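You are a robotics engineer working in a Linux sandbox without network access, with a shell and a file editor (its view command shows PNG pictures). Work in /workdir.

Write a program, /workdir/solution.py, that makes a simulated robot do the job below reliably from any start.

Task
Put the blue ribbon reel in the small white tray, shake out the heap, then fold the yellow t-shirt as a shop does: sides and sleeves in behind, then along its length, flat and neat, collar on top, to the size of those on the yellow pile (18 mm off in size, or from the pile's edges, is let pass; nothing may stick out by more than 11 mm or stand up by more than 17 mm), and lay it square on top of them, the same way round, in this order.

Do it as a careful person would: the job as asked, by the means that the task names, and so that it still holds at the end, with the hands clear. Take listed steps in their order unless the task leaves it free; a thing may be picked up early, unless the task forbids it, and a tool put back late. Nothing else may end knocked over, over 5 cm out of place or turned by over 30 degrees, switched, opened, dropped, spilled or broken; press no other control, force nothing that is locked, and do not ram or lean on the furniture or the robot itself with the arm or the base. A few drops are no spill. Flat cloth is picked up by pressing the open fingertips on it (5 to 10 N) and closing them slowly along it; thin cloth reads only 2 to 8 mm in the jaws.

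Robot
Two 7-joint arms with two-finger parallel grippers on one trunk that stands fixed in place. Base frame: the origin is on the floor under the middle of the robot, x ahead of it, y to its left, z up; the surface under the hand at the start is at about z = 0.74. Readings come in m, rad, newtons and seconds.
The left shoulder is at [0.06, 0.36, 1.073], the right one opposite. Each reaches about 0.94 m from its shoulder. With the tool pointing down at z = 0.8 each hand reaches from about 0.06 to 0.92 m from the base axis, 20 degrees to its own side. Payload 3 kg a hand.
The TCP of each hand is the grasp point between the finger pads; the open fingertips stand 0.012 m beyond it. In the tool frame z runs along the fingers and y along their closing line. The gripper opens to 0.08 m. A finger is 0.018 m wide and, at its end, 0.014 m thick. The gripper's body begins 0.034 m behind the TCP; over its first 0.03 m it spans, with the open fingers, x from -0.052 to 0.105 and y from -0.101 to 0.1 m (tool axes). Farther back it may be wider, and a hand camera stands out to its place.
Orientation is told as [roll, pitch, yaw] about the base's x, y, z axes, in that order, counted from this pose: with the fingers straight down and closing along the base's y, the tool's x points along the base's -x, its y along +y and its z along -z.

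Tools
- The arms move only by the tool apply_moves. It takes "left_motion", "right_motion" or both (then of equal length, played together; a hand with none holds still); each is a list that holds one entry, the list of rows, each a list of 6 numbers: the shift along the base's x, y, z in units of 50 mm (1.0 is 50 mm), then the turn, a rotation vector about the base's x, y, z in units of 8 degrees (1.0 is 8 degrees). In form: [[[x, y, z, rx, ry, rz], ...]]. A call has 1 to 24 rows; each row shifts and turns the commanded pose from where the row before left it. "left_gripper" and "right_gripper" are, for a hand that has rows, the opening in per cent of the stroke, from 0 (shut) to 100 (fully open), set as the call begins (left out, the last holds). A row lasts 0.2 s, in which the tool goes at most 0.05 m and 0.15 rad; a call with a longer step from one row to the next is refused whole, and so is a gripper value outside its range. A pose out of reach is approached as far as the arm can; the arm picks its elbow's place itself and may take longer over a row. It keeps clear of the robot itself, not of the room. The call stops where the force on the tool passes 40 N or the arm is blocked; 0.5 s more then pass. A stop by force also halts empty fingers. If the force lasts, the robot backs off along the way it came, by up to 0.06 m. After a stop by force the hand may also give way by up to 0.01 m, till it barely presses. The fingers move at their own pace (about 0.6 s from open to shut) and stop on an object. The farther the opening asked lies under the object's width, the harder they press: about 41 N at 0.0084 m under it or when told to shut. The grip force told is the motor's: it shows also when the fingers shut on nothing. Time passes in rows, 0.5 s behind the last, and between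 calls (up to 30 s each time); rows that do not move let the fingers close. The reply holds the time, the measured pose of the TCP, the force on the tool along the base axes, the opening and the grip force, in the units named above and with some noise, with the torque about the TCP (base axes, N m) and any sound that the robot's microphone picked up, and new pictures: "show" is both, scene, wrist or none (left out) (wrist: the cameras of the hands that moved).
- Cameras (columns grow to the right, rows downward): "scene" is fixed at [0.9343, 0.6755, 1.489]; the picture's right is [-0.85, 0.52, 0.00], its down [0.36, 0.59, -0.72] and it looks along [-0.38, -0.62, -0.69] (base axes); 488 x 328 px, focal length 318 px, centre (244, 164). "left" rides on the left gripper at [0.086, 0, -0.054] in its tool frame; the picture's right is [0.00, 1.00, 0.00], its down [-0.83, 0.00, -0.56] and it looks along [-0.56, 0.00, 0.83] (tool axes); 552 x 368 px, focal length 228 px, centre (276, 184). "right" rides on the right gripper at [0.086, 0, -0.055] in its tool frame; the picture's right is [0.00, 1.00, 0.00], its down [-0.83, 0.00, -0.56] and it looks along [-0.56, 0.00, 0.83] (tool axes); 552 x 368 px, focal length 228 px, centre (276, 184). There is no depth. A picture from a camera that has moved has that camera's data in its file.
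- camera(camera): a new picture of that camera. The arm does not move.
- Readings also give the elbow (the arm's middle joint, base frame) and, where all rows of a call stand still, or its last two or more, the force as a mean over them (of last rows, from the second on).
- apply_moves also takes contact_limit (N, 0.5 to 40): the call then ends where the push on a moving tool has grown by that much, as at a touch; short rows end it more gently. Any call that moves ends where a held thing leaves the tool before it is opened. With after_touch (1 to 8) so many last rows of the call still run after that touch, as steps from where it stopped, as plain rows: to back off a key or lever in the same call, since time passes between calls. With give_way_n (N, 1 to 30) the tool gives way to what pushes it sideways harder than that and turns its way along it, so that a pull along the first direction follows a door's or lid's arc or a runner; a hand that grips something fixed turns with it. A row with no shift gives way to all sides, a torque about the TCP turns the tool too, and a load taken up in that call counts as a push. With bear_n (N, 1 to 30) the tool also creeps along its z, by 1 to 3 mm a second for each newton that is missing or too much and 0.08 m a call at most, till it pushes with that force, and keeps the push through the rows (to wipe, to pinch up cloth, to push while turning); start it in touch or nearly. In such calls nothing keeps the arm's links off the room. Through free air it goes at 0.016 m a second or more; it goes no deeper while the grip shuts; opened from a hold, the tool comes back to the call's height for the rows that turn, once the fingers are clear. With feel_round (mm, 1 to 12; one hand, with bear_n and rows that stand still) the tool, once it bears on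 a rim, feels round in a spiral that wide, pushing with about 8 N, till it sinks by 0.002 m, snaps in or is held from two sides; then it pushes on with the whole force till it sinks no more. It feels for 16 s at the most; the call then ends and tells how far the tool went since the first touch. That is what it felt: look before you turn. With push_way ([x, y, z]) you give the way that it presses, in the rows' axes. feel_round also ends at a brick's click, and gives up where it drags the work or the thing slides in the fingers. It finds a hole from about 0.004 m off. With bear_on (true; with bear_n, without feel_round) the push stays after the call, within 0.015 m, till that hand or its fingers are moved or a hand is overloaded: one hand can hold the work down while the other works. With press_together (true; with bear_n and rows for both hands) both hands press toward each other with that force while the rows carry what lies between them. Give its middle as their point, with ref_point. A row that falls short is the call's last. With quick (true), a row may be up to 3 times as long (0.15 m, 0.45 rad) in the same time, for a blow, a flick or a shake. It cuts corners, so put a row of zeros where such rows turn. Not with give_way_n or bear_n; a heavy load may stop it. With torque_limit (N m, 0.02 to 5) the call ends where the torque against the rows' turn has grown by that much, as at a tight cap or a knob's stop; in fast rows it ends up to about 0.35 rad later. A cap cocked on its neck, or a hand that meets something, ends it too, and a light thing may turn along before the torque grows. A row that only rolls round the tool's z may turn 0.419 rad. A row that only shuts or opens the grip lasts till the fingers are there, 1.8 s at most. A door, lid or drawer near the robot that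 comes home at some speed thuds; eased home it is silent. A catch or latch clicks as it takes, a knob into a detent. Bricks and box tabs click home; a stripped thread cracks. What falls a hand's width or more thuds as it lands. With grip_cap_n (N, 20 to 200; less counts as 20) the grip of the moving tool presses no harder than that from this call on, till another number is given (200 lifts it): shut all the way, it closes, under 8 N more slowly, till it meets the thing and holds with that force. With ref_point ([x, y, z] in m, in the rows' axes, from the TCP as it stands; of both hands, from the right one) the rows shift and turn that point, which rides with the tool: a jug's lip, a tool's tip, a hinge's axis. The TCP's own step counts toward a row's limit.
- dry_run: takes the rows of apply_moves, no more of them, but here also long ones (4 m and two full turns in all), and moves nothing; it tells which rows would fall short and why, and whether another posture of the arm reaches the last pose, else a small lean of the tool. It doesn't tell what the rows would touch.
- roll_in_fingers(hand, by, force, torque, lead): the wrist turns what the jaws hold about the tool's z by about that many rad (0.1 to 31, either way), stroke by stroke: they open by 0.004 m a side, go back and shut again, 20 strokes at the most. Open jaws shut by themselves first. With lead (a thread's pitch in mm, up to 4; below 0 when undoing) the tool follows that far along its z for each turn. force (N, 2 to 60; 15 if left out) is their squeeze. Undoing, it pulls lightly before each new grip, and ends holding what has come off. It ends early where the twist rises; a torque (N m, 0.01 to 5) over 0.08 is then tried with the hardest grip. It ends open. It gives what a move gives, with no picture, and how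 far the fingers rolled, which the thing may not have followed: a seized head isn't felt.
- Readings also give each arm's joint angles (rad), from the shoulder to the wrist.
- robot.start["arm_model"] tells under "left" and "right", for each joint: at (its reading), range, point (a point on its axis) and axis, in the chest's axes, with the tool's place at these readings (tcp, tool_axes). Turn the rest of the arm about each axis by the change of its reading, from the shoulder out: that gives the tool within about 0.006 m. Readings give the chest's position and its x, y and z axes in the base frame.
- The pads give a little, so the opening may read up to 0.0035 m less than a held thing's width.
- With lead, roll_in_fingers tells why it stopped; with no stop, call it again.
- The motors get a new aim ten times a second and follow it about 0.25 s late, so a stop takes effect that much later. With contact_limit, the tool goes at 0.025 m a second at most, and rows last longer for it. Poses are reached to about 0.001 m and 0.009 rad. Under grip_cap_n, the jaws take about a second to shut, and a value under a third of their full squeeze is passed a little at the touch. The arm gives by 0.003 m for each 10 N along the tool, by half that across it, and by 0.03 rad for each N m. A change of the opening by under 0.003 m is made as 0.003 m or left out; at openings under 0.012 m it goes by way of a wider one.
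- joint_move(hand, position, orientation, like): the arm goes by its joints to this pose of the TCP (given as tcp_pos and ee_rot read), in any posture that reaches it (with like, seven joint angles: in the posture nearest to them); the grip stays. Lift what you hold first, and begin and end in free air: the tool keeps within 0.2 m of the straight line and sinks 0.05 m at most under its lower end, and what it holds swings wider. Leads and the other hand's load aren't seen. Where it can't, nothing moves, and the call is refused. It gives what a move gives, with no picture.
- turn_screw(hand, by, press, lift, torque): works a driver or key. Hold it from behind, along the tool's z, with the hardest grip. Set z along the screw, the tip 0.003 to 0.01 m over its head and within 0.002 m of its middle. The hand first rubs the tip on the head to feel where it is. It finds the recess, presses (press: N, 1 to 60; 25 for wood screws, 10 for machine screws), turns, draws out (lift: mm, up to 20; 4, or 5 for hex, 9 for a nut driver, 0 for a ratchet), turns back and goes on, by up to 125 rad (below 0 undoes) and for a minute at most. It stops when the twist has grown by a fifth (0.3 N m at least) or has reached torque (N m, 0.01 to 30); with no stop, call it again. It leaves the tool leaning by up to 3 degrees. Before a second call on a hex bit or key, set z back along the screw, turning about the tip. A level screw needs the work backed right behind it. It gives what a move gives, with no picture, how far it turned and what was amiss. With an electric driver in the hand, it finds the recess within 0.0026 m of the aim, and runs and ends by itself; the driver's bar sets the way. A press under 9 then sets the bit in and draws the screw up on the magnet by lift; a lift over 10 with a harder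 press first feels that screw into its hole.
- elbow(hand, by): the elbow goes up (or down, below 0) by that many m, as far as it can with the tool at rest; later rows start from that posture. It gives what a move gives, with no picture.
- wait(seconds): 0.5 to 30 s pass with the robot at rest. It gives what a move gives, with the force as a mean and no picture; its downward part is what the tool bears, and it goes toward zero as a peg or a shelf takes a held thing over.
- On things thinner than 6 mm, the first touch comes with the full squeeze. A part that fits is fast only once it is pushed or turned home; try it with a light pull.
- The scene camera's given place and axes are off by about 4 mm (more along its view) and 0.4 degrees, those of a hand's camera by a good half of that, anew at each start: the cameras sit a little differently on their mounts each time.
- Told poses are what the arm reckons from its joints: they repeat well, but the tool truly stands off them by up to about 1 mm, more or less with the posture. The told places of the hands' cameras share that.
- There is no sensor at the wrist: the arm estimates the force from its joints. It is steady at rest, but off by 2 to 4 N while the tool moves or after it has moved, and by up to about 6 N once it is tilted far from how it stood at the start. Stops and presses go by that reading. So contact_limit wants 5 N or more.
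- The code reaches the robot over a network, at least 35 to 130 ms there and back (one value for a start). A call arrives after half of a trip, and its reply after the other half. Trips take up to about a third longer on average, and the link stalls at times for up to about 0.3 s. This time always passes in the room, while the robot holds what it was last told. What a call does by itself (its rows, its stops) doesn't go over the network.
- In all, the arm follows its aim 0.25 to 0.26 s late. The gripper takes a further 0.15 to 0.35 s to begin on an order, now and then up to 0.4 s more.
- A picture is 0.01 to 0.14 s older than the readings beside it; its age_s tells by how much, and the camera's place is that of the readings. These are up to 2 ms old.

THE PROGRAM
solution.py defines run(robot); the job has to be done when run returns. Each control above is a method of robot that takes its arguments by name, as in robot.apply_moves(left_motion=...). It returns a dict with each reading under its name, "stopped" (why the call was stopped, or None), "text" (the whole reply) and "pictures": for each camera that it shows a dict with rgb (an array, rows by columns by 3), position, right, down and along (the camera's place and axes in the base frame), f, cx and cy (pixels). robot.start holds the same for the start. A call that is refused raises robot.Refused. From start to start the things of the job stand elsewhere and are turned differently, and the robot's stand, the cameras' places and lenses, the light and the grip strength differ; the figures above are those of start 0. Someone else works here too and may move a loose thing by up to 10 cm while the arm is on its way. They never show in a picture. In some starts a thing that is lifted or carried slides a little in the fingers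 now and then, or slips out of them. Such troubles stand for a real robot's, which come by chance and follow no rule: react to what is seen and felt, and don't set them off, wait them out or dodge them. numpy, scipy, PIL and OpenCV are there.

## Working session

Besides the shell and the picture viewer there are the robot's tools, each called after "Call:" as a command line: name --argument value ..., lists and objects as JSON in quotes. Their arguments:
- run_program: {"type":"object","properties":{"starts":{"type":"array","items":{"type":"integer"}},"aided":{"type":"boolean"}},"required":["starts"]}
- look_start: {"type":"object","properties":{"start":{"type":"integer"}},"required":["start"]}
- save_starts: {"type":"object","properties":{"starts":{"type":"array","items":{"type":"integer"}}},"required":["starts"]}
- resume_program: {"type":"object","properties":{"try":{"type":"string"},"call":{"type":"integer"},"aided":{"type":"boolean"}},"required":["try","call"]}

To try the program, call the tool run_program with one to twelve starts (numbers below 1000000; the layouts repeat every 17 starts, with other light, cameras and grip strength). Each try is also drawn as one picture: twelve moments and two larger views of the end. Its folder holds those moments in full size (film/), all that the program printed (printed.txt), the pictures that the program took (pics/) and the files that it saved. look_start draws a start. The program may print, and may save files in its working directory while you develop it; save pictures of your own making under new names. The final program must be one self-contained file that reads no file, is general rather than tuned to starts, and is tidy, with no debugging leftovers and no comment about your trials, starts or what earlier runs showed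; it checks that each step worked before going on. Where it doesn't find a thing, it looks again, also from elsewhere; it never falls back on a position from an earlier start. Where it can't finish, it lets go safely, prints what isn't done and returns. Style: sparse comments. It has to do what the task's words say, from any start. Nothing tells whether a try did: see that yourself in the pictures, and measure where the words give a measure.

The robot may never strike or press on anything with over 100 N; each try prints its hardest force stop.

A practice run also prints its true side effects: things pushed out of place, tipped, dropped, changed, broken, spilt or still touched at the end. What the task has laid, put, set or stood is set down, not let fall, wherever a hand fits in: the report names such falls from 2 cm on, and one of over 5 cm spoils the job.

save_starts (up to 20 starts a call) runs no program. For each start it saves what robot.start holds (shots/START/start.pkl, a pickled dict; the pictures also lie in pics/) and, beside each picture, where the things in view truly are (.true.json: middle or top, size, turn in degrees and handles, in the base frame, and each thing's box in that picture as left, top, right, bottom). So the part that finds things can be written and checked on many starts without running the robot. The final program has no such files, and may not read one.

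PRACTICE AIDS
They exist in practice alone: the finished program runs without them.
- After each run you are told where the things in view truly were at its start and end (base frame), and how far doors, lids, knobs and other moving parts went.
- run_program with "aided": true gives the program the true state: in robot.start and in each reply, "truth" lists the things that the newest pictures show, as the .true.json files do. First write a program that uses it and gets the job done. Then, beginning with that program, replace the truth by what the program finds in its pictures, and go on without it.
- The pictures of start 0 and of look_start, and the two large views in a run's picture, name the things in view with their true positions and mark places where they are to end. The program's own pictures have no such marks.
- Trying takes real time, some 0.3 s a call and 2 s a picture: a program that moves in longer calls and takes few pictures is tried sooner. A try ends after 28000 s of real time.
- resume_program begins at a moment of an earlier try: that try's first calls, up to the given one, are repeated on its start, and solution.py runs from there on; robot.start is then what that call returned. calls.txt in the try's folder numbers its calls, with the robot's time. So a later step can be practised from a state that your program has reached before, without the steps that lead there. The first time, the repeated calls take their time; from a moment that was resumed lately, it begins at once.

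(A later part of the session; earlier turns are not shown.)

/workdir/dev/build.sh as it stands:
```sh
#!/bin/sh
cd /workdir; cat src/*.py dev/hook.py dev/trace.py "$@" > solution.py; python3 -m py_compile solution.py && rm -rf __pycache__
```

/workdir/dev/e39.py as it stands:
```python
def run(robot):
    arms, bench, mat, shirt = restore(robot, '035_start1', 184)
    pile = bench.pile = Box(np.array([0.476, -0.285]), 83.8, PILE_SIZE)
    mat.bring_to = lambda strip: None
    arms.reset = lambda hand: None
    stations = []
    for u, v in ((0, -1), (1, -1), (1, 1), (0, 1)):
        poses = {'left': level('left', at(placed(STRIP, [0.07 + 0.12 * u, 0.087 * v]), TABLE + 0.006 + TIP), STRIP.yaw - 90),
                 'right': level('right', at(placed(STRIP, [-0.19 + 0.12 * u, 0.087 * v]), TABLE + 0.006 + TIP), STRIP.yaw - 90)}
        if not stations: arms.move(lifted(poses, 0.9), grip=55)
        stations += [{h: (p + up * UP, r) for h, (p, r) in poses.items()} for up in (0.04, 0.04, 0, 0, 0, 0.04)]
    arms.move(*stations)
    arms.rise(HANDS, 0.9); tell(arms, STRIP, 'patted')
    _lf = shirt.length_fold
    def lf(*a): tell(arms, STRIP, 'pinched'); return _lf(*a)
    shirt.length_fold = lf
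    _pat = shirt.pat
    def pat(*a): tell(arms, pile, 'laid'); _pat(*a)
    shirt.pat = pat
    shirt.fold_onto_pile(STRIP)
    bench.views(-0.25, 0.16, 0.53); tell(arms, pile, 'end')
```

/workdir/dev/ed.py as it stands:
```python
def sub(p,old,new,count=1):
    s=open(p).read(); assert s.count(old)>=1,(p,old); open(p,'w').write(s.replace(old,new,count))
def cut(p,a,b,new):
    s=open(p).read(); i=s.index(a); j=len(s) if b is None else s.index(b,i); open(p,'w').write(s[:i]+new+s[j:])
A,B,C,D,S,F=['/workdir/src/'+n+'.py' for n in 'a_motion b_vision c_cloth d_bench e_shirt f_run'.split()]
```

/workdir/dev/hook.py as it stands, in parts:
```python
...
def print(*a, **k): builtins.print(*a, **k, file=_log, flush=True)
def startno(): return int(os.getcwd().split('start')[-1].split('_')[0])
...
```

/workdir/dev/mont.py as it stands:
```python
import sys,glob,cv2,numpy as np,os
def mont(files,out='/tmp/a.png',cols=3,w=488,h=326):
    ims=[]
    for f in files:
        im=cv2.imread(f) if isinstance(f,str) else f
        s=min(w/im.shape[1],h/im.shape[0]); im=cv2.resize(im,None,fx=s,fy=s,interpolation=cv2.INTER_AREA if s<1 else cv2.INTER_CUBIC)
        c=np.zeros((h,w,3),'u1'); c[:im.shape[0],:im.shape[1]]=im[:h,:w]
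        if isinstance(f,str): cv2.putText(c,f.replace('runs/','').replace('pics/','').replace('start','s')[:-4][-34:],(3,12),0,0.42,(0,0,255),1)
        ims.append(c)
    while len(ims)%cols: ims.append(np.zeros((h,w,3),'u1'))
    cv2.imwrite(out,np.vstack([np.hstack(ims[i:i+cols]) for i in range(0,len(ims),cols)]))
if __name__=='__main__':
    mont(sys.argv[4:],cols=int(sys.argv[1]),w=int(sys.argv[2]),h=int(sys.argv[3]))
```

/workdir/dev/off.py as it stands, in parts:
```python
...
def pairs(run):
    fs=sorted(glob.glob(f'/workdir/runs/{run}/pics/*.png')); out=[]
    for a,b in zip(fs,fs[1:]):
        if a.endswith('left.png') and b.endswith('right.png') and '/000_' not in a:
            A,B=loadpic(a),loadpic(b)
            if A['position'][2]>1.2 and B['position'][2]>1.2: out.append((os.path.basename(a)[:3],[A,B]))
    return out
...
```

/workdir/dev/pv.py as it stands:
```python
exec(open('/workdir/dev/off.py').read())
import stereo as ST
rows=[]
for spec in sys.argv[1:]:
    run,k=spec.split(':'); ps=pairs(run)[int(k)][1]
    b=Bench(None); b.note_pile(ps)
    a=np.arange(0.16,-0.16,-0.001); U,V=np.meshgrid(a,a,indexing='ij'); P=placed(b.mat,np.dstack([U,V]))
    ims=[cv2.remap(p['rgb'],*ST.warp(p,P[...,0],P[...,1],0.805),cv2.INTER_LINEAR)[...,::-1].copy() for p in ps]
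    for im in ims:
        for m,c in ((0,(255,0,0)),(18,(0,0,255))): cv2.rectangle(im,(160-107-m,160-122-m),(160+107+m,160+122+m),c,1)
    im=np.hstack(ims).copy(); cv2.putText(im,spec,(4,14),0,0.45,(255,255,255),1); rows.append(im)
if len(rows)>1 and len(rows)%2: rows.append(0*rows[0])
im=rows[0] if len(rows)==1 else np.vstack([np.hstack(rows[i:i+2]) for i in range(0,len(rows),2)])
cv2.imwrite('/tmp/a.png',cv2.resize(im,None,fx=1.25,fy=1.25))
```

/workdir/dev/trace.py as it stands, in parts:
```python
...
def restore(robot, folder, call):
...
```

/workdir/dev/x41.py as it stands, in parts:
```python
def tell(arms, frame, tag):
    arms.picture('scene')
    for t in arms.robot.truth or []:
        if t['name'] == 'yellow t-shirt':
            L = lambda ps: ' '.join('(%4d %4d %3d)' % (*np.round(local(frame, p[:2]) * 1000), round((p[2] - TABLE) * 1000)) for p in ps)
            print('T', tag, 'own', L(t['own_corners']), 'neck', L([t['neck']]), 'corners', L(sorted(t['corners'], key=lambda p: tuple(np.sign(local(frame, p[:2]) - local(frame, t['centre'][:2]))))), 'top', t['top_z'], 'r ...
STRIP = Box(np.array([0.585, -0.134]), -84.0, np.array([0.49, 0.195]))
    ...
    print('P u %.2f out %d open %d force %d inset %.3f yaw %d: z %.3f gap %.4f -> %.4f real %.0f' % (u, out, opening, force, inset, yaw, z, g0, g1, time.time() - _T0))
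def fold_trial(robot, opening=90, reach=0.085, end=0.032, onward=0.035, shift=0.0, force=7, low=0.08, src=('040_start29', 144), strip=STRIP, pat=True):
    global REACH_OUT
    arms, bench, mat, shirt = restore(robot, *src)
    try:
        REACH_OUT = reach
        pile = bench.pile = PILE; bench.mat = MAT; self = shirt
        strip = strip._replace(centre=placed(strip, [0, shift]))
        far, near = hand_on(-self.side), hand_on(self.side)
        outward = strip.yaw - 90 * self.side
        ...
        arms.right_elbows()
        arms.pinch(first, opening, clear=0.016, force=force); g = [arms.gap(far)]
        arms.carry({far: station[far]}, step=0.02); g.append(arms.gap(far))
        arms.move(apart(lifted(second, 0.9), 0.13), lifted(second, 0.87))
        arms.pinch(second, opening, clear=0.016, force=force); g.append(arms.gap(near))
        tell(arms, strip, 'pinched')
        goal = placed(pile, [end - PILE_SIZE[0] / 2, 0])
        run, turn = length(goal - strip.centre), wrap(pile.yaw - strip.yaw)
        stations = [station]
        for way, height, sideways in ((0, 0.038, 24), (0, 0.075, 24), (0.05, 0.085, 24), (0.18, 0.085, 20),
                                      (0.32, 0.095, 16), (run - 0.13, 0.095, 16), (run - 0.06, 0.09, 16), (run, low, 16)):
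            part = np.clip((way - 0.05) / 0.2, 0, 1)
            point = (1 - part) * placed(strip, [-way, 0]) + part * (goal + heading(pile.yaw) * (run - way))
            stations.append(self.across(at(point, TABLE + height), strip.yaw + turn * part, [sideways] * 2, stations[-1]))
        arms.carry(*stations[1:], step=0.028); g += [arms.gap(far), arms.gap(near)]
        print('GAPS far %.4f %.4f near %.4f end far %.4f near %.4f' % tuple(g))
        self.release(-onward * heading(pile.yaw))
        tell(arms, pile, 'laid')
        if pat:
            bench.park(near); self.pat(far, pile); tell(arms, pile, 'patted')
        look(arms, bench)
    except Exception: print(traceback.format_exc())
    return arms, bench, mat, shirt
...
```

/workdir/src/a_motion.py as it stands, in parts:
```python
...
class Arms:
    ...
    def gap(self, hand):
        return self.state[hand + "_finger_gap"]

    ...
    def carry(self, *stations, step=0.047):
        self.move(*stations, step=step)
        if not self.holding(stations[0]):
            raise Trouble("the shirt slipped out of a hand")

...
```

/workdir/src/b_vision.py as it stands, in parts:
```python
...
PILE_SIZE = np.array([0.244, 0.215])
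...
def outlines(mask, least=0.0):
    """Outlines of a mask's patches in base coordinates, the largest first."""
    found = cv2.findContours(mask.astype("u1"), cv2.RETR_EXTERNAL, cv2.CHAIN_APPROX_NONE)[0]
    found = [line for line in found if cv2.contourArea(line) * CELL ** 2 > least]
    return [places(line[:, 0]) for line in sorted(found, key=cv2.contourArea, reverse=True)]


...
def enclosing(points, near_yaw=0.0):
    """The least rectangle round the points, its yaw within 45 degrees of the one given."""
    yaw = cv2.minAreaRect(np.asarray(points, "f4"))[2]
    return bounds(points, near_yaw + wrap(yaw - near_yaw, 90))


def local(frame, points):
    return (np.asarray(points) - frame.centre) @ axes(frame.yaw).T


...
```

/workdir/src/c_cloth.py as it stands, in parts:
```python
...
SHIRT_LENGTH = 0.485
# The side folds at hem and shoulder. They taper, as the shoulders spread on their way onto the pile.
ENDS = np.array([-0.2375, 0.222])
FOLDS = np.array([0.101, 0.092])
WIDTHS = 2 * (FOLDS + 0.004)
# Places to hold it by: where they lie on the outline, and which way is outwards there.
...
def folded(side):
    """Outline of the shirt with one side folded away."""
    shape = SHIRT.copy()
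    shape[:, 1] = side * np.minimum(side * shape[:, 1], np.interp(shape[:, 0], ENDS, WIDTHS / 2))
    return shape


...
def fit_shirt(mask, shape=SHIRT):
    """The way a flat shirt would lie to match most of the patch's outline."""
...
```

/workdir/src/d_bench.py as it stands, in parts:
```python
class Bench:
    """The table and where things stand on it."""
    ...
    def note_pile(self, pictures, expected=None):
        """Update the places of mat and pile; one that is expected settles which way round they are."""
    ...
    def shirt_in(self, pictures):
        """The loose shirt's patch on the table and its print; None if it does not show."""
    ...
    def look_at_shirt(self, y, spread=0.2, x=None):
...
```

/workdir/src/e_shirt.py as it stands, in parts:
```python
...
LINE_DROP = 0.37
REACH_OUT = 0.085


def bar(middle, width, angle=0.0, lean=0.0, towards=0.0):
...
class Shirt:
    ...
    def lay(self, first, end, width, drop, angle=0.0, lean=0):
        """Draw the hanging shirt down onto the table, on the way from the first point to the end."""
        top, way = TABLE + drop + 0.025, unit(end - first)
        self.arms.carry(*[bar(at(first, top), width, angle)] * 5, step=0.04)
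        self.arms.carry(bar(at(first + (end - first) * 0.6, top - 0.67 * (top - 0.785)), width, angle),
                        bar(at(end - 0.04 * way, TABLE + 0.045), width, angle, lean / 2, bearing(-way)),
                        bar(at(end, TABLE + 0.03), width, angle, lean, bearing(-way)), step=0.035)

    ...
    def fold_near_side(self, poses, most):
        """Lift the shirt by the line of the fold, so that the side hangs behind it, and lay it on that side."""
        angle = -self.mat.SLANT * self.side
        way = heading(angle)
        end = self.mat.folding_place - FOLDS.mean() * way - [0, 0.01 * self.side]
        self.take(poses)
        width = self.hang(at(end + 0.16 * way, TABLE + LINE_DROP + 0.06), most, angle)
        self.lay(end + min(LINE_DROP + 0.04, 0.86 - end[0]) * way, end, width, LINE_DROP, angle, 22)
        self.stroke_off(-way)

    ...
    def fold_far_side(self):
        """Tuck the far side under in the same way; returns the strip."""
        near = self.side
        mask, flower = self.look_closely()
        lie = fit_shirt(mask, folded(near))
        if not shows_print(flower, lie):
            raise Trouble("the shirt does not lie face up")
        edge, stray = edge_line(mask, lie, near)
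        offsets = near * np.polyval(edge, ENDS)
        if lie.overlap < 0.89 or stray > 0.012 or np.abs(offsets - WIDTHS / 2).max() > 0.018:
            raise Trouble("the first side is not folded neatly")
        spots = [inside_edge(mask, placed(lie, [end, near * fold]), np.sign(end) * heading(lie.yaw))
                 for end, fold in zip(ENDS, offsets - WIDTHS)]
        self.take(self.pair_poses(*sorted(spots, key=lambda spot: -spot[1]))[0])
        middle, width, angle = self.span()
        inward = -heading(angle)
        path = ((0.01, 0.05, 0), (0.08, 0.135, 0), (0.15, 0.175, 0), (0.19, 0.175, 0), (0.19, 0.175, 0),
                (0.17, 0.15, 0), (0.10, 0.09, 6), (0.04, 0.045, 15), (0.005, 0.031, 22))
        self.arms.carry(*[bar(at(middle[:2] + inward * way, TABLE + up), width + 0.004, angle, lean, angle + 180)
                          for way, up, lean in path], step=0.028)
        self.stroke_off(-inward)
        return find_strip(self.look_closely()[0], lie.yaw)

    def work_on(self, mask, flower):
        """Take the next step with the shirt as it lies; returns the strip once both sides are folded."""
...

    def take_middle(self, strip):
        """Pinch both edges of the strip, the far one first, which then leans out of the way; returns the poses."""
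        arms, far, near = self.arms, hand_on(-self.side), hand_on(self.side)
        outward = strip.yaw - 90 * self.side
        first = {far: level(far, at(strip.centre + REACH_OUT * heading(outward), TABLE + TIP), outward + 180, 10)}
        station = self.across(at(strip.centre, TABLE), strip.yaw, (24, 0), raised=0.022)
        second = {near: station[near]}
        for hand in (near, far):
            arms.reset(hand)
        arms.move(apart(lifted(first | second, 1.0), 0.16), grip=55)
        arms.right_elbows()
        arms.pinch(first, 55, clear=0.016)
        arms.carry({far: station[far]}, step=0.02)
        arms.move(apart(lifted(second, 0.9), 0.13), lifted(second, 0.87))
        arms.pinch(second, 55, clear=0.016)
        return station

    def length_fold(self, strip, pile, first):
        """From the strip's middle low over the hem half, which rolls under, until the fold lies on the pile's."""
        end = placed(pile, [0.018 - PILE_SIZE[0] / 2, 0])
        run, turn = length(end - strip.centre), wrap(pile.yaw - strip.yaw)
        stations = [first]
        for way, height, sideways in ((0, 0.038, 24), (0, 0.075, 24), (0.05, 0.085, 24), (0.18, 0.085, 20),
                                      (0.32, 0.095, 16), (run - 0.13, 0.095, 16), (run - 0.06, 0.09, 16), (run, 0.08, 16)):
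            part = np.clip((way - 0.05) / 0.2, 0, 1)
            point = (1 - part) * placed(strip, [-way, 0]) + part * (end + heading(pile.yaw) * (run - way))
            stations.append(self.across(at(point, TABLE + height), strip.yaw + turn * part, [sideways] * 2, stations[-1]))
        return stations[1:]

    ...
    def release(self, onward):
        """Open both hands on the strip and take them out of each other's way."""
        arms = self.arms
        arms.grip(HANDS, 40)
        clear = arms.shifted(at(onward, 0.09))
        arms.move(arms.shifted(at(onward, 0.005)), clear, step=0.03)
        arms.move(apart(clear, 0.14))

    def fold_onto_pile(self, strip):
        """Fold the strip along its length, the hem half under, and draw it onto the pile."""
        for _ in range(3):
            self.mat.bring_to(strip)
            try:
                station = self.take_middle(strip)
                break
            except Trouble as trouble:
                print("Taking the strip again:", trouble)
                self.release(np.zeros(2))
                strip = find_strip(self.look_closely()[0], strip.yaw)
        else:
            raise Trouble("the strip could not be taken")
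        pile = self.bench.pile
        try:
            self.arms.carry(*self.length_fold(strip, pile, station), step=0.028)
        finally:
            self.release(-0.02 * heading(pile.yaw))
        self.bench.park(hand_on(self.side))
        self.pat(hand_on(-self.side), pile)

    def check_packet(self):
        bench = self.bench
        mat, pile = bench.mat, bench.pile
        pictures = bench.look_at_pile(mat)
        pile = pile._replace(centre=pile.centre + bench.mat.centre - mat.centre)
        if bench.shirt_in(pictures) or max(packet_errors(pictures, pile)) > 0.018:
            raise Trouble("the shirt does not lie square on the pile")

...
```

```bash
cd /workdir; grep -v '^  #\|^TRUE' runs/043_start29/log.txt | cut -c1-250; python3 dev/pv.py 043_start29:-3 043_start29:-2 043_start29:-1
```

```text
T pinched own (-210   73  12) (-211  -55   4) ( 106   36   7) ( 109  -41   8) neck ( 209   19   2) corners (-214 -105   9) (-202  122  12) ( 202  -91  12) ( 191  109  19) top 0.785 real 133
GAPS far 0.0073 0.0070 near 0.0055 end far 0.0070 near 0.0047
T laid own ( 110   71  55) ( 117  -83  54) (  19   30  60) (  17  -49  60) neck ( 118   11  55) corners (-110  -95  74) (-109   96  72) ( 106 -119  46) ( 101  119  56) top 0.825 real 186
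> look_at_pile Box([0.539, 0.284],-83.3,[0.3, 0.25]) real 186
= pile True Box([0.539, 0.287],-83.4,[0.3, 0.25]) Box([0.54, 0.284],-83.4,[0.244, 0.215]) near/left 0.406 0.478
= packet_errors (0.008,0.015,0.006)
T near own ( 110   73  55) ( 118  -78  55) (  18   31  60) (  17  -48  60) neck ( 117   13  54) corners (-110  -95  74) (-114   91  77) ( 107 -115  50) ( 100  121  56) top 0.825 real 219
T far own ( 111   73  55) ( 118  -78  55) (  18   31  61) (  17  -48  60) neck ( 118   12  54) corners (-110  -95  74) (-108   97  72) ( 107 -115  50) ( 100  114  64) top 0.826 real 244
> look_at_pile Box([0.539, 0.284],-83.3,[0.3, 0.25]) real 244
= pile True Box([0.54, 0.287],-83.2,[0.3, 0.25]) Box([0.541, 0.284],-83.2,[0.244, 0.215]) near/left 0.406 0.478
= packet_errors (0.007,0.013,0.007)
T patted own ( 111   72  59) ( 118  -79  55) (  18   31  60) (  16  -48  60) neck ( 117   13  55) corners (-112  -95  67) (-113   99  60) ( 107 -118  48) ( 100  119  57) top 0.821 real 285
> look_at_pile Box([0.539, 0.284],-83.3,[0.3, 0.25]) real 285
= pile True Box([0.539, 0.286],-83.5,[0.3, 0.25]) Box([0.541, 0.283],-83.5,[0.244, 0.215]) near/left 0.406 0.478
= packet_errors (0.008,0.014,0.007)
```

View /tmp/a.png

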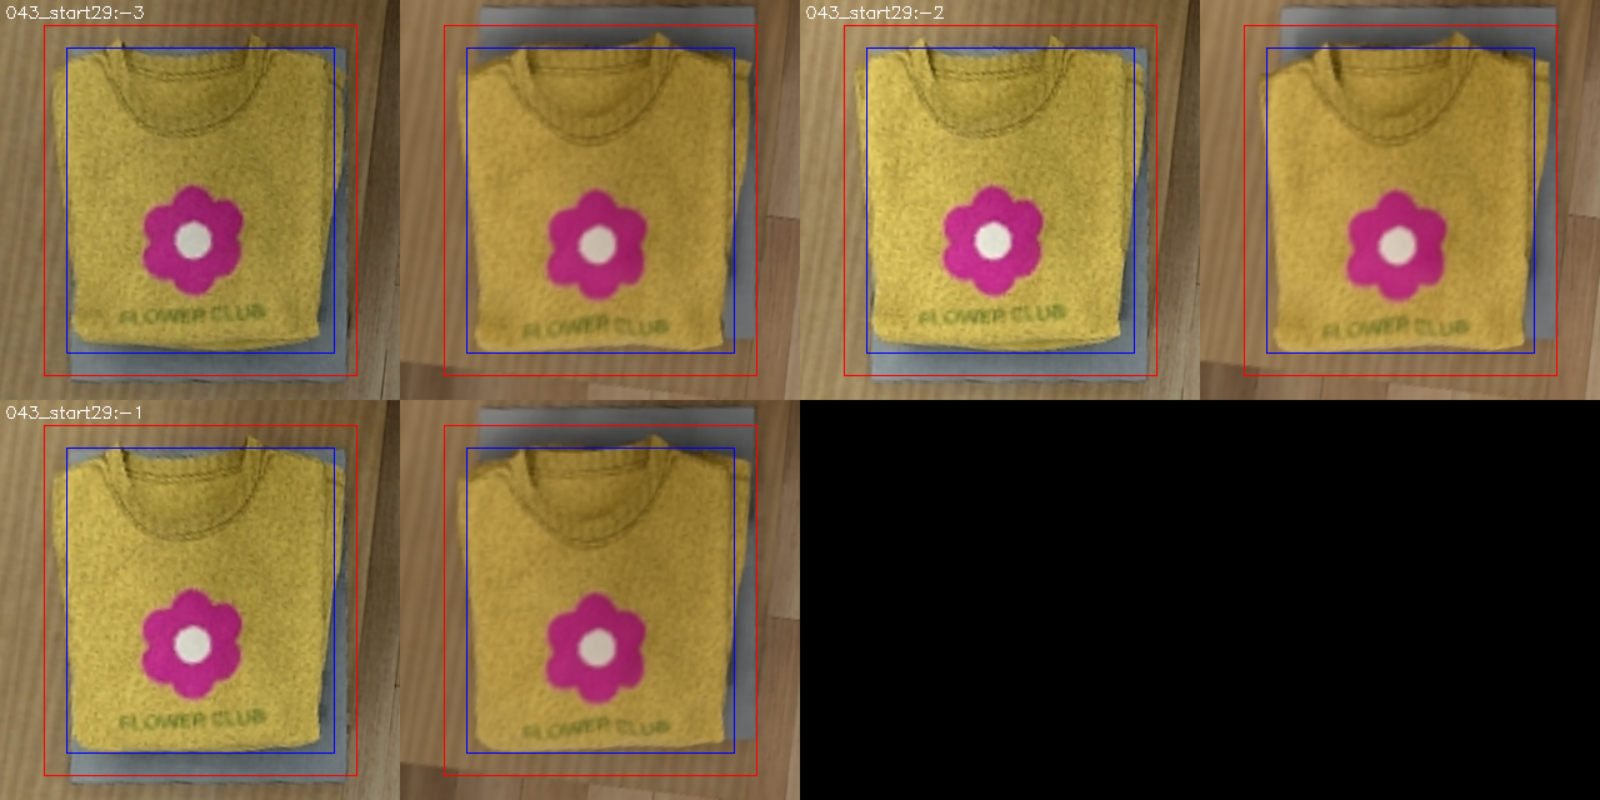

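```bash
cd /workdir && python3 - <<'E'
exec(open('/workdir/dev/ed.py').read())
X='/workdir/dev/x41.py'
sub(X,"strip=STRIP, pat=True):","strip=STRIP, pat=True, wide=0.085, h=(0.075, 0.085, 0.085, 0.095), log=False):")
sub(X,"""((0, 0.038, 24), (0, 0.075, 24), (0.05, 0.085, 24), (0.18, 0.085, 20),
                                      (0.32, 0.095, 16),""","""((0, 0.038, 24), (0, h[0], 24), (0.05, h[1], 24), (0.18, h[2], 20),
                                      (0.29, h[3], 16),""")
sub(X,"        stations = [station]\n","        stations = [station]; REACH_OUT = wide\n")
sub(X,"        arms.carry(*stations[1:], step=0.028); g +=","""        if log:
            for i in range(1, 9, 2): arms.carry(*stations[i:i + 2], step=0.028); tell(arms, strip, i + 1)
        else: arms.carry(*stations[1:], step=0.028)
        g +=""")
E
cat > dev/e44.py <<'E'
def run(robot): fold_trial(robot, wide=0.093, h=(0.05, 0.058, 0.06, 0.085), end=0.028, log=True)
E
sh dev/build.sh dev/x41.py dev/e44.py
```

```text
(no output)
```

Call:
resume_program --try "040_start29" --call 144 --aided true

```text
start 29: the program ran to its end; ended at 392 s after 36 calls; force stops 0; side effects: tee board was pushed out of place; picture: runs/044_start29/film.png
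truly, at the start (base frame, m): blue ribbon reel middle [0.543, 0.075, 0.8], turned -71.0 degrees; small white tray top [0.768, -0.56, 0.744], turned -106.0 degrees; yellow t-shirt middle [0.654, -0.253, 0.776], its own corners (two of the hem, then the upper outer ends) [[0.581, -0.249, 0.743], [0.666, -0.231, 0.76], [0.67, -0.354, 0.741], [0.6, -0.176, 0.741]], the middle of its top edge [0.747, -0.3, 0.742], 17% lying open; folded yellow t-shirt middle [0.606, 0.095, 0.779], turned -71.0 degrees; folded yellow t-shirt middle [0.613, 0.103, 0.758], turned -72.0 degrees; grey pile mat middle [0.61, 0.097, 0.744], turned -71.0 degrees
truly, at the end (base frame, m): blue ribbon reel middle [0.768, -0.559, 0.755], turned -125.0 degrees; small white tray top [0.769, -0.56, 0.744], turned -106.0 degrees; yellow t-shirt middle [0.539, 0.297, 0.799], its own corners (two of the hem, then the upper outer ends) [[0.614, 0.19, 0.8], [0.461, 0.172, 0.794], [0.57, 0.282, 0.801], [0.493, 0.272, 0.8]], the middle of its top edge [0.568, 0.176, 0.794], 30% lying open
```

```bash
cd /workdir; grep -v '^  #\|^TRUE' runs/044_start29/log.txt | cut -c1-250; grep -B1 '^T [2468]' runs/044_start29/log.txt | grep '#' | cut -c1-200; python3 dev/pv.py 044_start29:-1
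```

```text
T pinched own (-210   73  13) (-206  -61   5) ( 105   37   7) ( 108  -40   8) neck ( 209   19   2) corners (-207 -111   8) (-203  120  15) ( 201  -89  13) ( 191  110  19) top 0.787 real 108
T 2 own (-202   68  13) (-201  -62   6) (  92   32   7) (  96  -44   8) neck ( 202   14   2) corners (-203 -111   7) (-195  114  16) ( 192  -93  12) ( 186  105  16) top 0.814 real 118
T 4 own (-204   70  13) (-211  -58   5) ( -89   31   8) ( -84  -44  11) neck (  20   14   2) corners (-216 -109   2) (-197  117  12) (  10  -95  10) (   5  105  15) top 0.827 real 133
T 6 own (-272   65  11) (-249  -60   2) (-291   30  47) (-288  -47  51) neck (-199   15   2) corners (-391  -99  83) (-390  104 107) (-201  -95  12) (-207  106  18) top 0.864 real 151
T 8 own (-321   61  63) (-317  -91  53) (-415   29  61) (-413  -50  60) neck (-309   15  57) corners (-521 -100  68) (-519  104  83) (-331 -129  45) (-325  106  51) top 0.85 real 163
GAPS far 0.0073 0.0070 near 0.0036 end far 0.0070 near 0.0036
T laid own ( 101   63  63) ( 103  -90  54) (   7   31  61) (   8  -46  60) neck ( 113   17  57) corners (-119  -92  71) (-110  106  65) (  89 -128  46) (  98  107  51) top 0.827 real 183
T patted own ( 103   64  60) ( 103  -90  54) (   7   31  61) (   8  -46  60) neck ( 112   17  54) corners (-122  -93  60) (-120  107  65) (  90 -129  46) (  98  108  51) top 0.818 real 218
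> look_at_pile Box([0.539, 0.284],-83.3,[0.3, 0.25]) real 218
= pile True Box([0.541, 0.285],-83.5,[0.3, 0.25]) Box([0.539, 0.286],-83.5,[0.244, 0.215]) near/left 0.406 0.478
= packet_errors (0.019,0.025,0.010)
  #161 t=357.5  l [0.679, -0.119, 0.8] [25, -11, -179] F[-1.4, -1.8, -2.6] g0.0070 r [0.494, -0.145, 0.799] [8, 9, 7] F[0.9, -0.9, 1.1] g0.0036  
  #163 t=360.3  l [0.662, 0.058, 0.811] [20, -14, -179] F[-0.8, -0.6, -2.6] g0.0070 r [0.473, 0.032, 0.813] [8, 3, 7] F[2.6, -0.3, 0.6] g0.0036  
  #165 t=363.5  l [0.636, 0.263, 0.847] [12, -9, -175] F[-1.6, -0.2, -2.4] g0.0070 r [0.45, 0.237, 0.847] [8, -6, 6] F[0.6, -0.6, -1.0] g0.0036  
  #167 t=365.4  l [0.62, 0.39, 0.832] [4, -6, -174] F[-2.5, 0.0, -1.2] g0.0070 r [0.432, 0.366, 0.832] [8, -12, 5] F[2.5, -2.1, -0.7] g0.0036  
```

View /tmp/a.png

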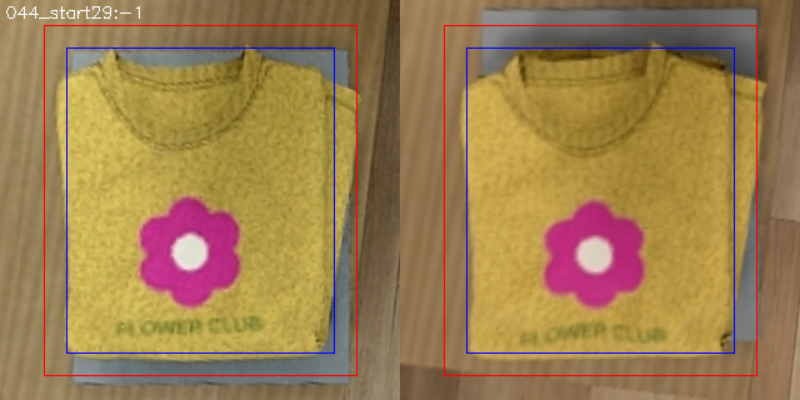

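```bash
cd /workdir && python3 - <<'E'
exec(open('/workdir/dev/ed.py').read())
sub(C,'''# The side folds at hem and shoulder. They taper, as the shoulders spread on their way onto the pile.
ENDS = np.array([-0.2375, 0.222])
FOLDS = np.array([0.101, 0.092])
''','''# The side folds at hem and shoulder; both ends, the hem most, spread on their way onto the pile.
ENDS = np.array([-0.2375, 0.221])
FOLDS = np.array([0.091, 0.096])
''')
sub(S,"REACH_OUT = 0.085\n","REACH_OUT = 0.085\nSTRETCH = 0.012\n")
sub(S,"width + 0.004, angle, lean","width + STRETCH, angle, lean")
sub(S,'''most, angle)
        self.lay(end + min(LINE_DROP + 0.04, 0.86 - end[0]) * way, end, width,''','''most, angle)
        self.lay(end + min(LINE_DROP + 0.04, 0.86 - end[0]) * way, end, width + STRETCH,''')
# wider middle pinch
s=open(S).read()
i=s.index('    def take_middle'); j=s.index('    def length_fold')
s=s[:i]+s[i:j].replace('55','90')+s[j:]
s=s.replace("[0.018 - PILE_SIZE[0] / 2, 0]","[0.03 - PILE_SIZE[0] / 2, 0]").replace("self.release(-0.02 * heading","self.release(-0.035 * heading")
open(S,'w').write(s)
E
cat >> dev/x41.py <<'E'
def profile(mask, frame, tag):
    P = local(frame, outlines(mask)[0]); out = []
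    for sgn in (1, -1):
        out.append([int(round(1000 * (sgn * P[np.abs(P[:, 0] - u) < 0.006, 1]).max())) for u in np.linspace(-0.22, 0.2, 8)])
    print('PROFILE', tag, out[0], out[1], 'width', np.add(*out).tolist())
_fs = find_strip
def find_strip(mask, yaw):
    profile(mask, enclosing(outlines(mask)[0], yaw), 'strip')
    return _fs(mask, yaw)
_el = edge_line
def edge_line(mask, frame, side, *a):
    if isinstance(frame, Lie): profile(mask, frame, 'half')
    return _el(mask, frame, side, *a)
E
cat > dev/e45.py <<'E'
def run(robot):
    arms, bench, mat, shirt = restore(robot, *{29: ('040_start29', 111), 32: ('040_start32', 113)}[startno()])
    try:
        shirt.turned_up = True
        strip = shirt.work_on(*bench.look_at_shirt(shirt.zone))
        _lf = shirt.length_fold
        def lf(self, *a): tell(arms, strip, 'pinched'); print('GAPS', arms.gap('left'), arms.gap('right')); return _LF(self, *a)
        global _LF; _LF = Shirt.length_fold; Shirt.length_fold = lf
        shirt.fold_onto_pile(strip); tell(arms, bench.pile, 'patted')
        shirt.check_packet()
    except Exception: print(traceback.format_exc())
E
ls runs/040_start32/v*; grep -n 'fold_near_side' -B6 runs/040_start32/log.txt | cut -c1-100; python3 - <<'E'
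exec(open('/workdir/dev/off.py').read())
src=open('/workdir/dev/x41.py').read(); exec(src[src.index('def profile'):src.index('_fs =')])
for run,ks in (('040_start29',(11,12)),('040_start32',(9,10)),('035_start1',(-6,-5))):
  for k in ks:
    ps=pairs(run)[k][1]; b=Bench(None); b.near=0.35; b.left=0.5; b.note_pile(ps); m,_=b.shirt_in(ps)
    side=1 if run.startswith('035') else -1
    profile(m, enclosing(outlines(m)[0], 83*side) if k==ks[1] else fit_shirt(m,folded(side)), run)
E
```

```text
runs/040_start32/v004_view.png
runs/040_start32/v024_view.png
runs/040_start32/v037_view.png
runs/040_start32/v046_view.png
runs/040_start32/v051_view.png
runs/040_start32/v065_view.png
runs/040_start32/v081_view.png
runs/040_start32/v098_view.png
runs/040_start32/v113_view.png
runs/040_start32/v126_view.png
runs/040_start32/v138_view.png
runs/040_start32/v146_view.png
runs/040_start32/v173_view.png
runs/040_start32/v177_view.png
runs/040_start32/v185_view.png
134-  #110 t=264.2 left_gr=100.0 right_g=100.0 l [0.518, -0.091, 1.22] [0, 10, 0] F[-1.3, 1.3, -0.1]
135-  #111 t=265.2 elbow {'hand': 'right', 'by': 0.3}
136-TRUE  yellow t-shirt {'own_corners': [[0.714, -0.056, 0.747], [0.537, -0.07, 0.742], [0.426, -0.
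137-= pile True Box([0.468, 0.187],-80.7,[0.3, 0.25]) Box([0.468, 0.184],-80.7,[0.244, 0.215]) near/
138-> work_on mask(0.131) mask(0.000) real 819
139-= fit_shirt Lie([0.682, -0.303],-88.9,m0.57,ov0.728)
140:> fold_near_side {left:([0.579, -0.083, 0.752],R),right:([0.591, -0.51, 0.752],R)} 0.424 real 81
PROFILE 040_start29 [171, 172, 172, 174, 178, 244, 259, 153] [111, 106, 102, 101, 99, 98, 100, 102] width [282, 278, 274, 275, 277, 342, 359, 255]
PROFILE 040_start29 [107, 101, 98, 95, 94, 92, 92, 93] [106, 104, 102, 99, 98, 101, 104, 107] width [213, 205, 200, 194, 192, 193, 196, 200]
PROFILE 040_start32 [171, 174, 173, 173, 203, 247, 238, 140] [119, 115, 110, 106, 103, 101, 98, 96] width [290, 289, 283, 279, 306, 348, 336, 236]
PROFILE 040_start32 [105, 102, 98, 98, 95, 94, 94, 97] [106, 105, 104, 104, 105, 105, 106, 104] width [211, 207, 202, 202, 200, 199, 200, 201]
PROFILE 035_start1 [102, 101, 100, 99, 102, 167, 192, 101] [184, 179, 178, 175, 174, 177, 182, 190] width [286, 280, 278, 274, 276, 344, 374, 291]
PROFILE 035_start1 [188, 187, 182, 182, 183, 183, 186, 189] [90, 93, 94, 93, 95, 162, 186, 96] width [278, 280, 276, 275, 278, 345, 372, 285]
```

```bash
cd /workdir && sh dev/build.sh dev/x41.py dev/e45.py
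```

```text
(no output)
```

Call:
resume_program --try "040_start29" --call 111 --aided true

```text
start 29: the program ran to its end; ended at 392 s after 64 calls; force stops 0; side effects: tee board was pushed out of place; picture: runs/045_start29/film.png
truly, at the start (base frame, m): blue ribbon reel middle [0.543, 0.075, 0.8], turned -71.0 degrees; small white tray top [0.768, -0.56, 0.744], turned -106.0 degrees; yellow t-shirt middle [0.654, -0.253, 0.776], its own corners (two of the hem, then the upper outer ends) [[0.581, -0.249, 0.743], [0.666, -0.231, 0.76], [0.67, -0.354, 0.741], [0.6, -0.176, 0.741]], the middle of its top edge [0.747, -0.3, 0.742], 17% lying open; folded yellow t-shirt middle [0.606, 0.095, 0.779], turned -71.0 degrees; folded yellow t-shirt middle [0.613, 0.103, 0.758], turned -72.0 degrees; grey pile mat middle [0.61, 0.097, 0.744], turned -71.0 degrees
truly, at the end (base frame, m): blue ribbon reel middle [0.768, -0.559, 0.755], turned -125.0 degrees; small white tray top [0.769, -0.56, 0.744], turned -106.0 degrees; yellow t-shirt middle [0.518, 0.297, 0.8], its own corners (two of the hem, then the upper outer ends) [[0.58, 0.196, 0.796], [0.481, 0.175, 0.799], [0.504, 0.25, 0.796], [0.465, 0.258, 0.803]], the middle of its top edge [0.534, 0.177, 0.796], 29% lying open
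```

```bash
cd /workdir; grep -v '^  #\|^TRUE\|^= pile' runs/045_start29/log.txt | cut -c1-250; grep '^  #' runs/045_start29/log.txt | sed -n 5,30p | cut -c1-200; python3 dev/pv.py 045_start29:-1
```

```text
> work_on mask(0.134) mask(0.000) real 545
= fit_shirt Lie([0.738, -0.176],-85.8,m0.59,ov0.756)
> fold_near_side {left:([0.641, 0.034, 0.752],R),right:([0.667, -0.378, 0.752],R)} 0.423 real 546
> fold_far_side real 656
= fit_shirt Lie([0.576, -0.138],-81.8,m0.94,ov0.954)
PROFILE half [164, 168, 173, 177, 179, 248, 259, 159] [98, 96, 97, 100, 100, 100, 102, 104] width [262, 264, 270, 277, 279, 348, 361, 263]
= edge_line ([-0.019, -0.098],0.003)
PROFILE strip [100, 100, 99, 99, 99, 99, 102, 101] [93, 94, 95, 96, 97, 97, 100, 103] width [193, 194, 194, 195, 196, 196, 202, 204]
= edge_line ([0.005, 0.099],0.003)
= edge_line ([-0.016, -0.096],0.003)
= find_strip Box([0.578, -0.135],-82.2,[0.492, 0.195])
> fold_onto_pile Box([0.578, -0.135],-82.2,[0.492, 0.195]) real 740
> bring Box([0.521, 0.283],-82.2,[0.3, 0.25]) [-1, 1] 0.012 3 real 740
> slide Box([0.521, 0.283],-82.2,[0.3, 0.25]) [-1, 1] real 740
> look_at_pile Box([0.521, 0.283],-82.0,[0.3, 0.25]) real 748
> take_middle Box([0.578, -0.135],-82.2,[0.492, 0.195]) real 752
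T pinched own (-202   55  11) (-219  -51   2) ( 119  -13   3) ( 113  -49   7) neck ( 204   12   2) corners (-215  -95   5) (-202  117   8) ( 184 -103  10) ( 188  108  10) top 0.787 real 862
GAPS 0.0052 0.0062
T patted own (  98   50  56) ( 107  -51  59) (  35  -19  56) (  22  -56  63) neck ( 111    2  56) corners (-122  -89  62) (-117  103  65) ( 107 -104  50) (  93  113  52) top 0.818 real 967
> check_packet real 967
> look_at_pile Box([0.519, 0.286],-82.8,[0.3, 0.25]) real 967
= packet_errors (0.010,0.010,0.006)
  #118 t=254.9 bear_n=7 l [0.641, 0.033, 0.755] [0, 0, -87] F[-2.6, 1.5, 8.9] g0.0359 r [0.666, -0.38, 0.758] [0, 0, 94] F[1.5, -0.6, 1.8] g0.0361  
  #119 t=256.3 bear_n=7 l [0.641, 0.033, 0.755] [0, 0, -87] F[-1.8, 1.1, 6.7] g0.0359 r [0.666, -0.379, 0.755] [0, 0, 94] F[-0.2, 0.6, 5.4] g0.0361  
  #120 t=258.7 bear_n=7 left_gr=0.0 right_g=0.0 l [0.641, 0.033, 0.755] [0, 0, -86] F[-2.1, 0.4, 6.8] g0.0034 r [0.667, -0.379, 0.754] [0, 0, 94] F[0.7, -0.7, 8.2] g0.0031  
  #121 t=261.3  l [0.622, 0.084, 1.165] [0, 0, -83] F[-0.3, -0.2, -2.1] g0.0034 r [0.672, -0.327, 1.166] [1, 0, 97] F[1.0, -1.2, -0.3] g0.0031  
  #122 t=264.0 quick=True l [0.622, 0.084, 1.164] [0, 0, -83] F[-1.4, 0.7, -1.4] g0.0034 r [0.673, -0.327, 1.167] [0, 0, 97] F[-0.4, -0.2, 0.7] g0.0031  
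  #123 t=266.6  l [0.832, 0.114, 1.135] [20, -9, -85] F[-1.2, 0.0, -2.2] g0.0034 r [0.883, -0.307, 1.135] [-25, 2, 97] F[1.8, 0.4, 1.5] g0.0031  
  #124 t=270.8  l [0.462, 0.07, 0.77] [22, 0, -83] F[-2.7, 0.8, -0.3] g0.0034 r [0.515, -0.352, 0.77] [-21, 0, 97] F[1.7, 0.2, 1.2] g0.0031  
  #125 t=272.6 left_gr=30.0 right_g=30.0 l [0.463, 0.07, 0.77] [22, 0, -83] F[-2.7, 1.2, -0.7] g0.0242 r [0.516, -0.352, 0.77] [-22, 0, 97] F[1.5, -0.3, 1.5] g0.0242  
  #126 t=275.1  l [0.444, 0.068, 0.88] [0, 0, -90] F[-0.5, 1.0, -0.8] g0.0242 r [0.496, -0.354, 0.88] [0, 0, 90] F[1.3, -1.0, 2.2] g0.0242  
  #127 t=278.8 left_gr=100.0 right_g=100.0 l [0.611, 0.03, 1.219] [-1, 10, 0] F[-1.6, 0.2, -1.3] g0.0801 r [0.612, -0.31, 1.22] [0, 10, 0] F[-0.7, 0.3, 2.9] g0.0801  
  #130 t=283.6 left_gr=45.0 right_g=45.0 l [0.64, 0.092, 0.961] [0, 0, -81] F[-0.1, 0.7, -0.9] g0.0356 r [0.702, -0.324, 0.961] [0, 0, 98] F[0.5, -1.4, 2.0] g0.0359  
  #131 t=285.6 left_gr=45.0 right_g=45.0 l [0.64, 0.093, 0.762] [0, 0, -82] F[-1.0, 1.7, -0.8] g0.0356 r [0.702, -0.324, 0.763] [0, 0, 98] F[1.3, -2.4, 1.5] g0.0359  
  #132 t=287.0 bear_n=7 l [0.641, 0.092, 0.756] [1, 0, -82] F[-3.0, 0.7, 6.5] g0.0354 r [0.702, -0.325, 0.757] [0, 0, 98] F[1.5, -0.7, 2.3] g0.0359  
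  #133 t=288.4 bear_n=7 l [0.641, 0.092, 0.756] [1, 0, -82] F[-2.3, 0.5, 7.1] g0.0354 r [0.702, -0.324, 0.755] [0, 0, 98] F[-0.6, -1.0, 6.1] g0.0359  
  #134 t=294.6 bear_n=7 left_gr=0.0 right_g=0.0 l [0.642, 0.092, 0.755] [1, 0, -82] F[0.5, -0.1, 7.2] g0.0070 r [0.702, -0.324, 0.755] [0, 0, 98] F[-0.4, 0.2, 7.6] g0.0044  
  #135 t=299.9  l [0.634, 0.098, 0.766] [-22, 0, -82] F[1.6, -1.4, -0.9] g0.0042 r [0.698, -0.332, 0.768] [22, 0, 98] F[0.3, -0.1, 3.4] g0.0044  
  #136 t=301.7 left_gr=30.0 right_g=30.0 l [0.634, 0.098, 0.766] [-22, 0, -82] F[1.6, -0.4, -0.7] g0.0242 r [0.698, -0.331, 0.768] [22, 0, 98] F[0.8, -1.1, 3.3] g0.0242  
  #137 t=304.8  l [0.654, 0.1, 0.876] [-1, 0, -90] F[-2.2, 0.5, -0.7] g0.0242 r [0.718, -0.328, 0.877] [0, 0, 90] F[1.6, -1.8, 0.2] g0.0242  
  #138 t=307.8 left_gr=100.0 right_g=100.0 l [0.612, 0.03, 1.219] [0, 9, 0] F[-0.7, 0.5, -3.1] g0.0796 r [0.612, -0.31, 1.221] [0, 10, 0] F[1.3, 1.8, 1.8] g0.0801  
  #141 t=314.0 left_gr=35.0 right_g=35.0 l [0.638, 0.501, 0.781] [0, -6, -127] F[-0.6, -1.4, -1.4] g0.0276 r [0.421, 0.153, 0.782] [0, -6, 53] F[-0.2, -0.1, 0.6] g0.0281  
  #142 t=315.4  l [0.638, 0.501, 0.757] [0, -6, -127] F[-0.2, 0.0, -3.5] g0.0276 r [0.422, 0.153, 0.757] [0, -6, 53] F[-0.1, -0.2, 2.8] g0.0281  
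  #143 t=317.4  l [0.623, 0.449, 0.756] [0, -6, -127] F[0.4, 5.2, -0.6] g0.0278 r [0.418, 0.119, 0.756] [0, -6, 53] F[0.4, -0.6, 2.4] g0.0281  
  #144 t=319.0  l [0.646, 0.476, 0.904] [0, -6, -127] F[-0.4, 0.5, -1.1] g0.0276 r [0.395, 0.086, 0.905] [0, -6, 53] F[0.9, 0.8, 0.9] g0.0281  
  #145 t=323.7 left_gr=100.0 right_g=100.0 l [0.521, 0.409, 1.221] [0, 10, 0] F[0.2, -0.5, -1.5] g0.0798 r [0.522, 0.09, 1.219] [0, 10, 0] F[0.5, -1.6, 2.6] g0.0801  
  #148 t=327.4 joint_move {'hand': 'right', 'position': [0.5, -0.36, 1.07], 'orientation': [0, 0, 0], 'like': [0, -0.3, 0, 2.4, 0, 1.0, 0]} elbow: [0.0389, -0.36, 1.3989] / chest position: [-0.0001, -
  #149 t=329.0 joint_move {'hand': 'left', 'position': [0.5, 0.36, 1.07], 'orientation': [0, 0, 0], 'like': [0, -0.3, 0, 2.4, 0, 1.0, 0]}  / right_elbow: [0.0389, -0.36, 1.3989] / chest position: [-0.
```

View /tmp/a.png

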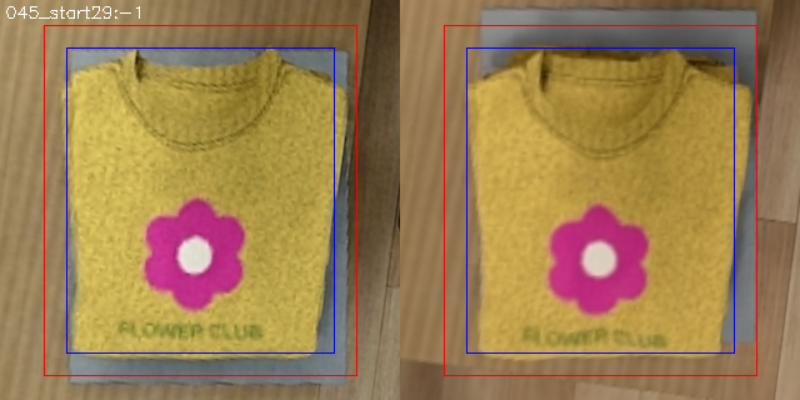

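```bash
cd /workdir && cat dev/plans2.py; cat dev/plans.py | head -40
```

```text
exec(open('/workdir/dev/plans.py').read().split("    print(s,")[0].replace("for s in range(17):","def setup(s):")+"    return b,M\n")
np.set_printoptions(precision=1,suppress=True,linewidth=220)
for s in (0,1,2,3,9,10,12,15):
    b,M=setup(s); sh=Shirt(b,M); res=[]
    for dx,dy,da in ((0,0,0),(0.012,0.015,-2),(0.012,-0.015,2),(-0.012,0.015,2),(0.012,0.015,2)):
        out=[]; ac=Shirt.across
        def spy(*a,**k):
            r=ac(sh,*a,**k); out.append(r[1]); return r
        sh.across=spy
        yaw=M.side*(90-M.SLANT+da); strip=Box(M.folding_place+[dx,dy*M.side],yaw,np.array([.485,.21])); pile=M.clear_of_tray(Box(placed(strip,[-0.4175,0]),yaw,MAT_SIZE))
        st,m=sh.across(at(strip.centre,TABLE),yaw,(0,0))
        if m<1: st,_=sh.across(at(strip.centre,TABLE),yaw,(24,0),raised=.022)
        sh.length_fold(strip,pile,st); res.append('%.1f/%.1f@%d'%(m,min(out[-10:]),np.argmin(out[-10:])))
    print(s,M.side,M.folding_place.round(3).tolist(),res,flush=True)
exec(open('/workdir/dev/off.py').read())
class A: pass
NL={0:(.30,.53),1:(.35,.48),2:(.245,.58),3:(.245,.28),4:(.3,.53),5:(.3,.53),6:(.32,.64),7:(.35,.48),8:(.245,.58),9:(.25,.53),10:(.35,.43),11:(.35,.48),12:(.40,.48),13:(.3,.58),14:(.30,.53),15:(.35,.28),16:(.35,.48)}
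for s in range(17):
    T={}
    for g in glob.glob(f'/workdir/shots/{s}/pics/*.true.json'):
        j=json.load(open(g))
        for t in (j if isinstance(j,list) else j.get('things',j.get('truth',[]))): T.setdefault(t['name'],t)
    t=T['small white tray']; m=T['grey pile mat']
    b=Bench(A()); b.near,b.left=NL[s]; b.tray=Box(np.array(t['top'][:2]),t['yaw'],np.array([.12,.12])); b.mat=Box(np.array(m['centre'][:2]),m['yaw']+90,MAT_SIZE); b.pile=b.mat._replace(size=PILE_SIZE)
    heap=length(GRID-T['yellow t-shirt']['centre'][:2])<0.115
    Ms=[Mat(b,1),Mat(b,-1)]; M=min(Ms,key=lambda M:M.bother(heap))
    print(s,'mat',b.mat.centre,round(b.mat.yaw),'| side',M.side,[round(float(x.bother(heap)),3) for x in Ms],'fold',M.folding_place.round(3),'zone %.2f'%M.zone,'aside',M.aside.centre.round(3),'room',[round(float(M.room(outlines(heap)[0],l).min()),2) for l in M.routes(M.aside)],'stretch',[round(float(M.effort(l)),3) for l in M.routes(M.aside)],M.free_spot() if not M.route_past(heap) else '')
```

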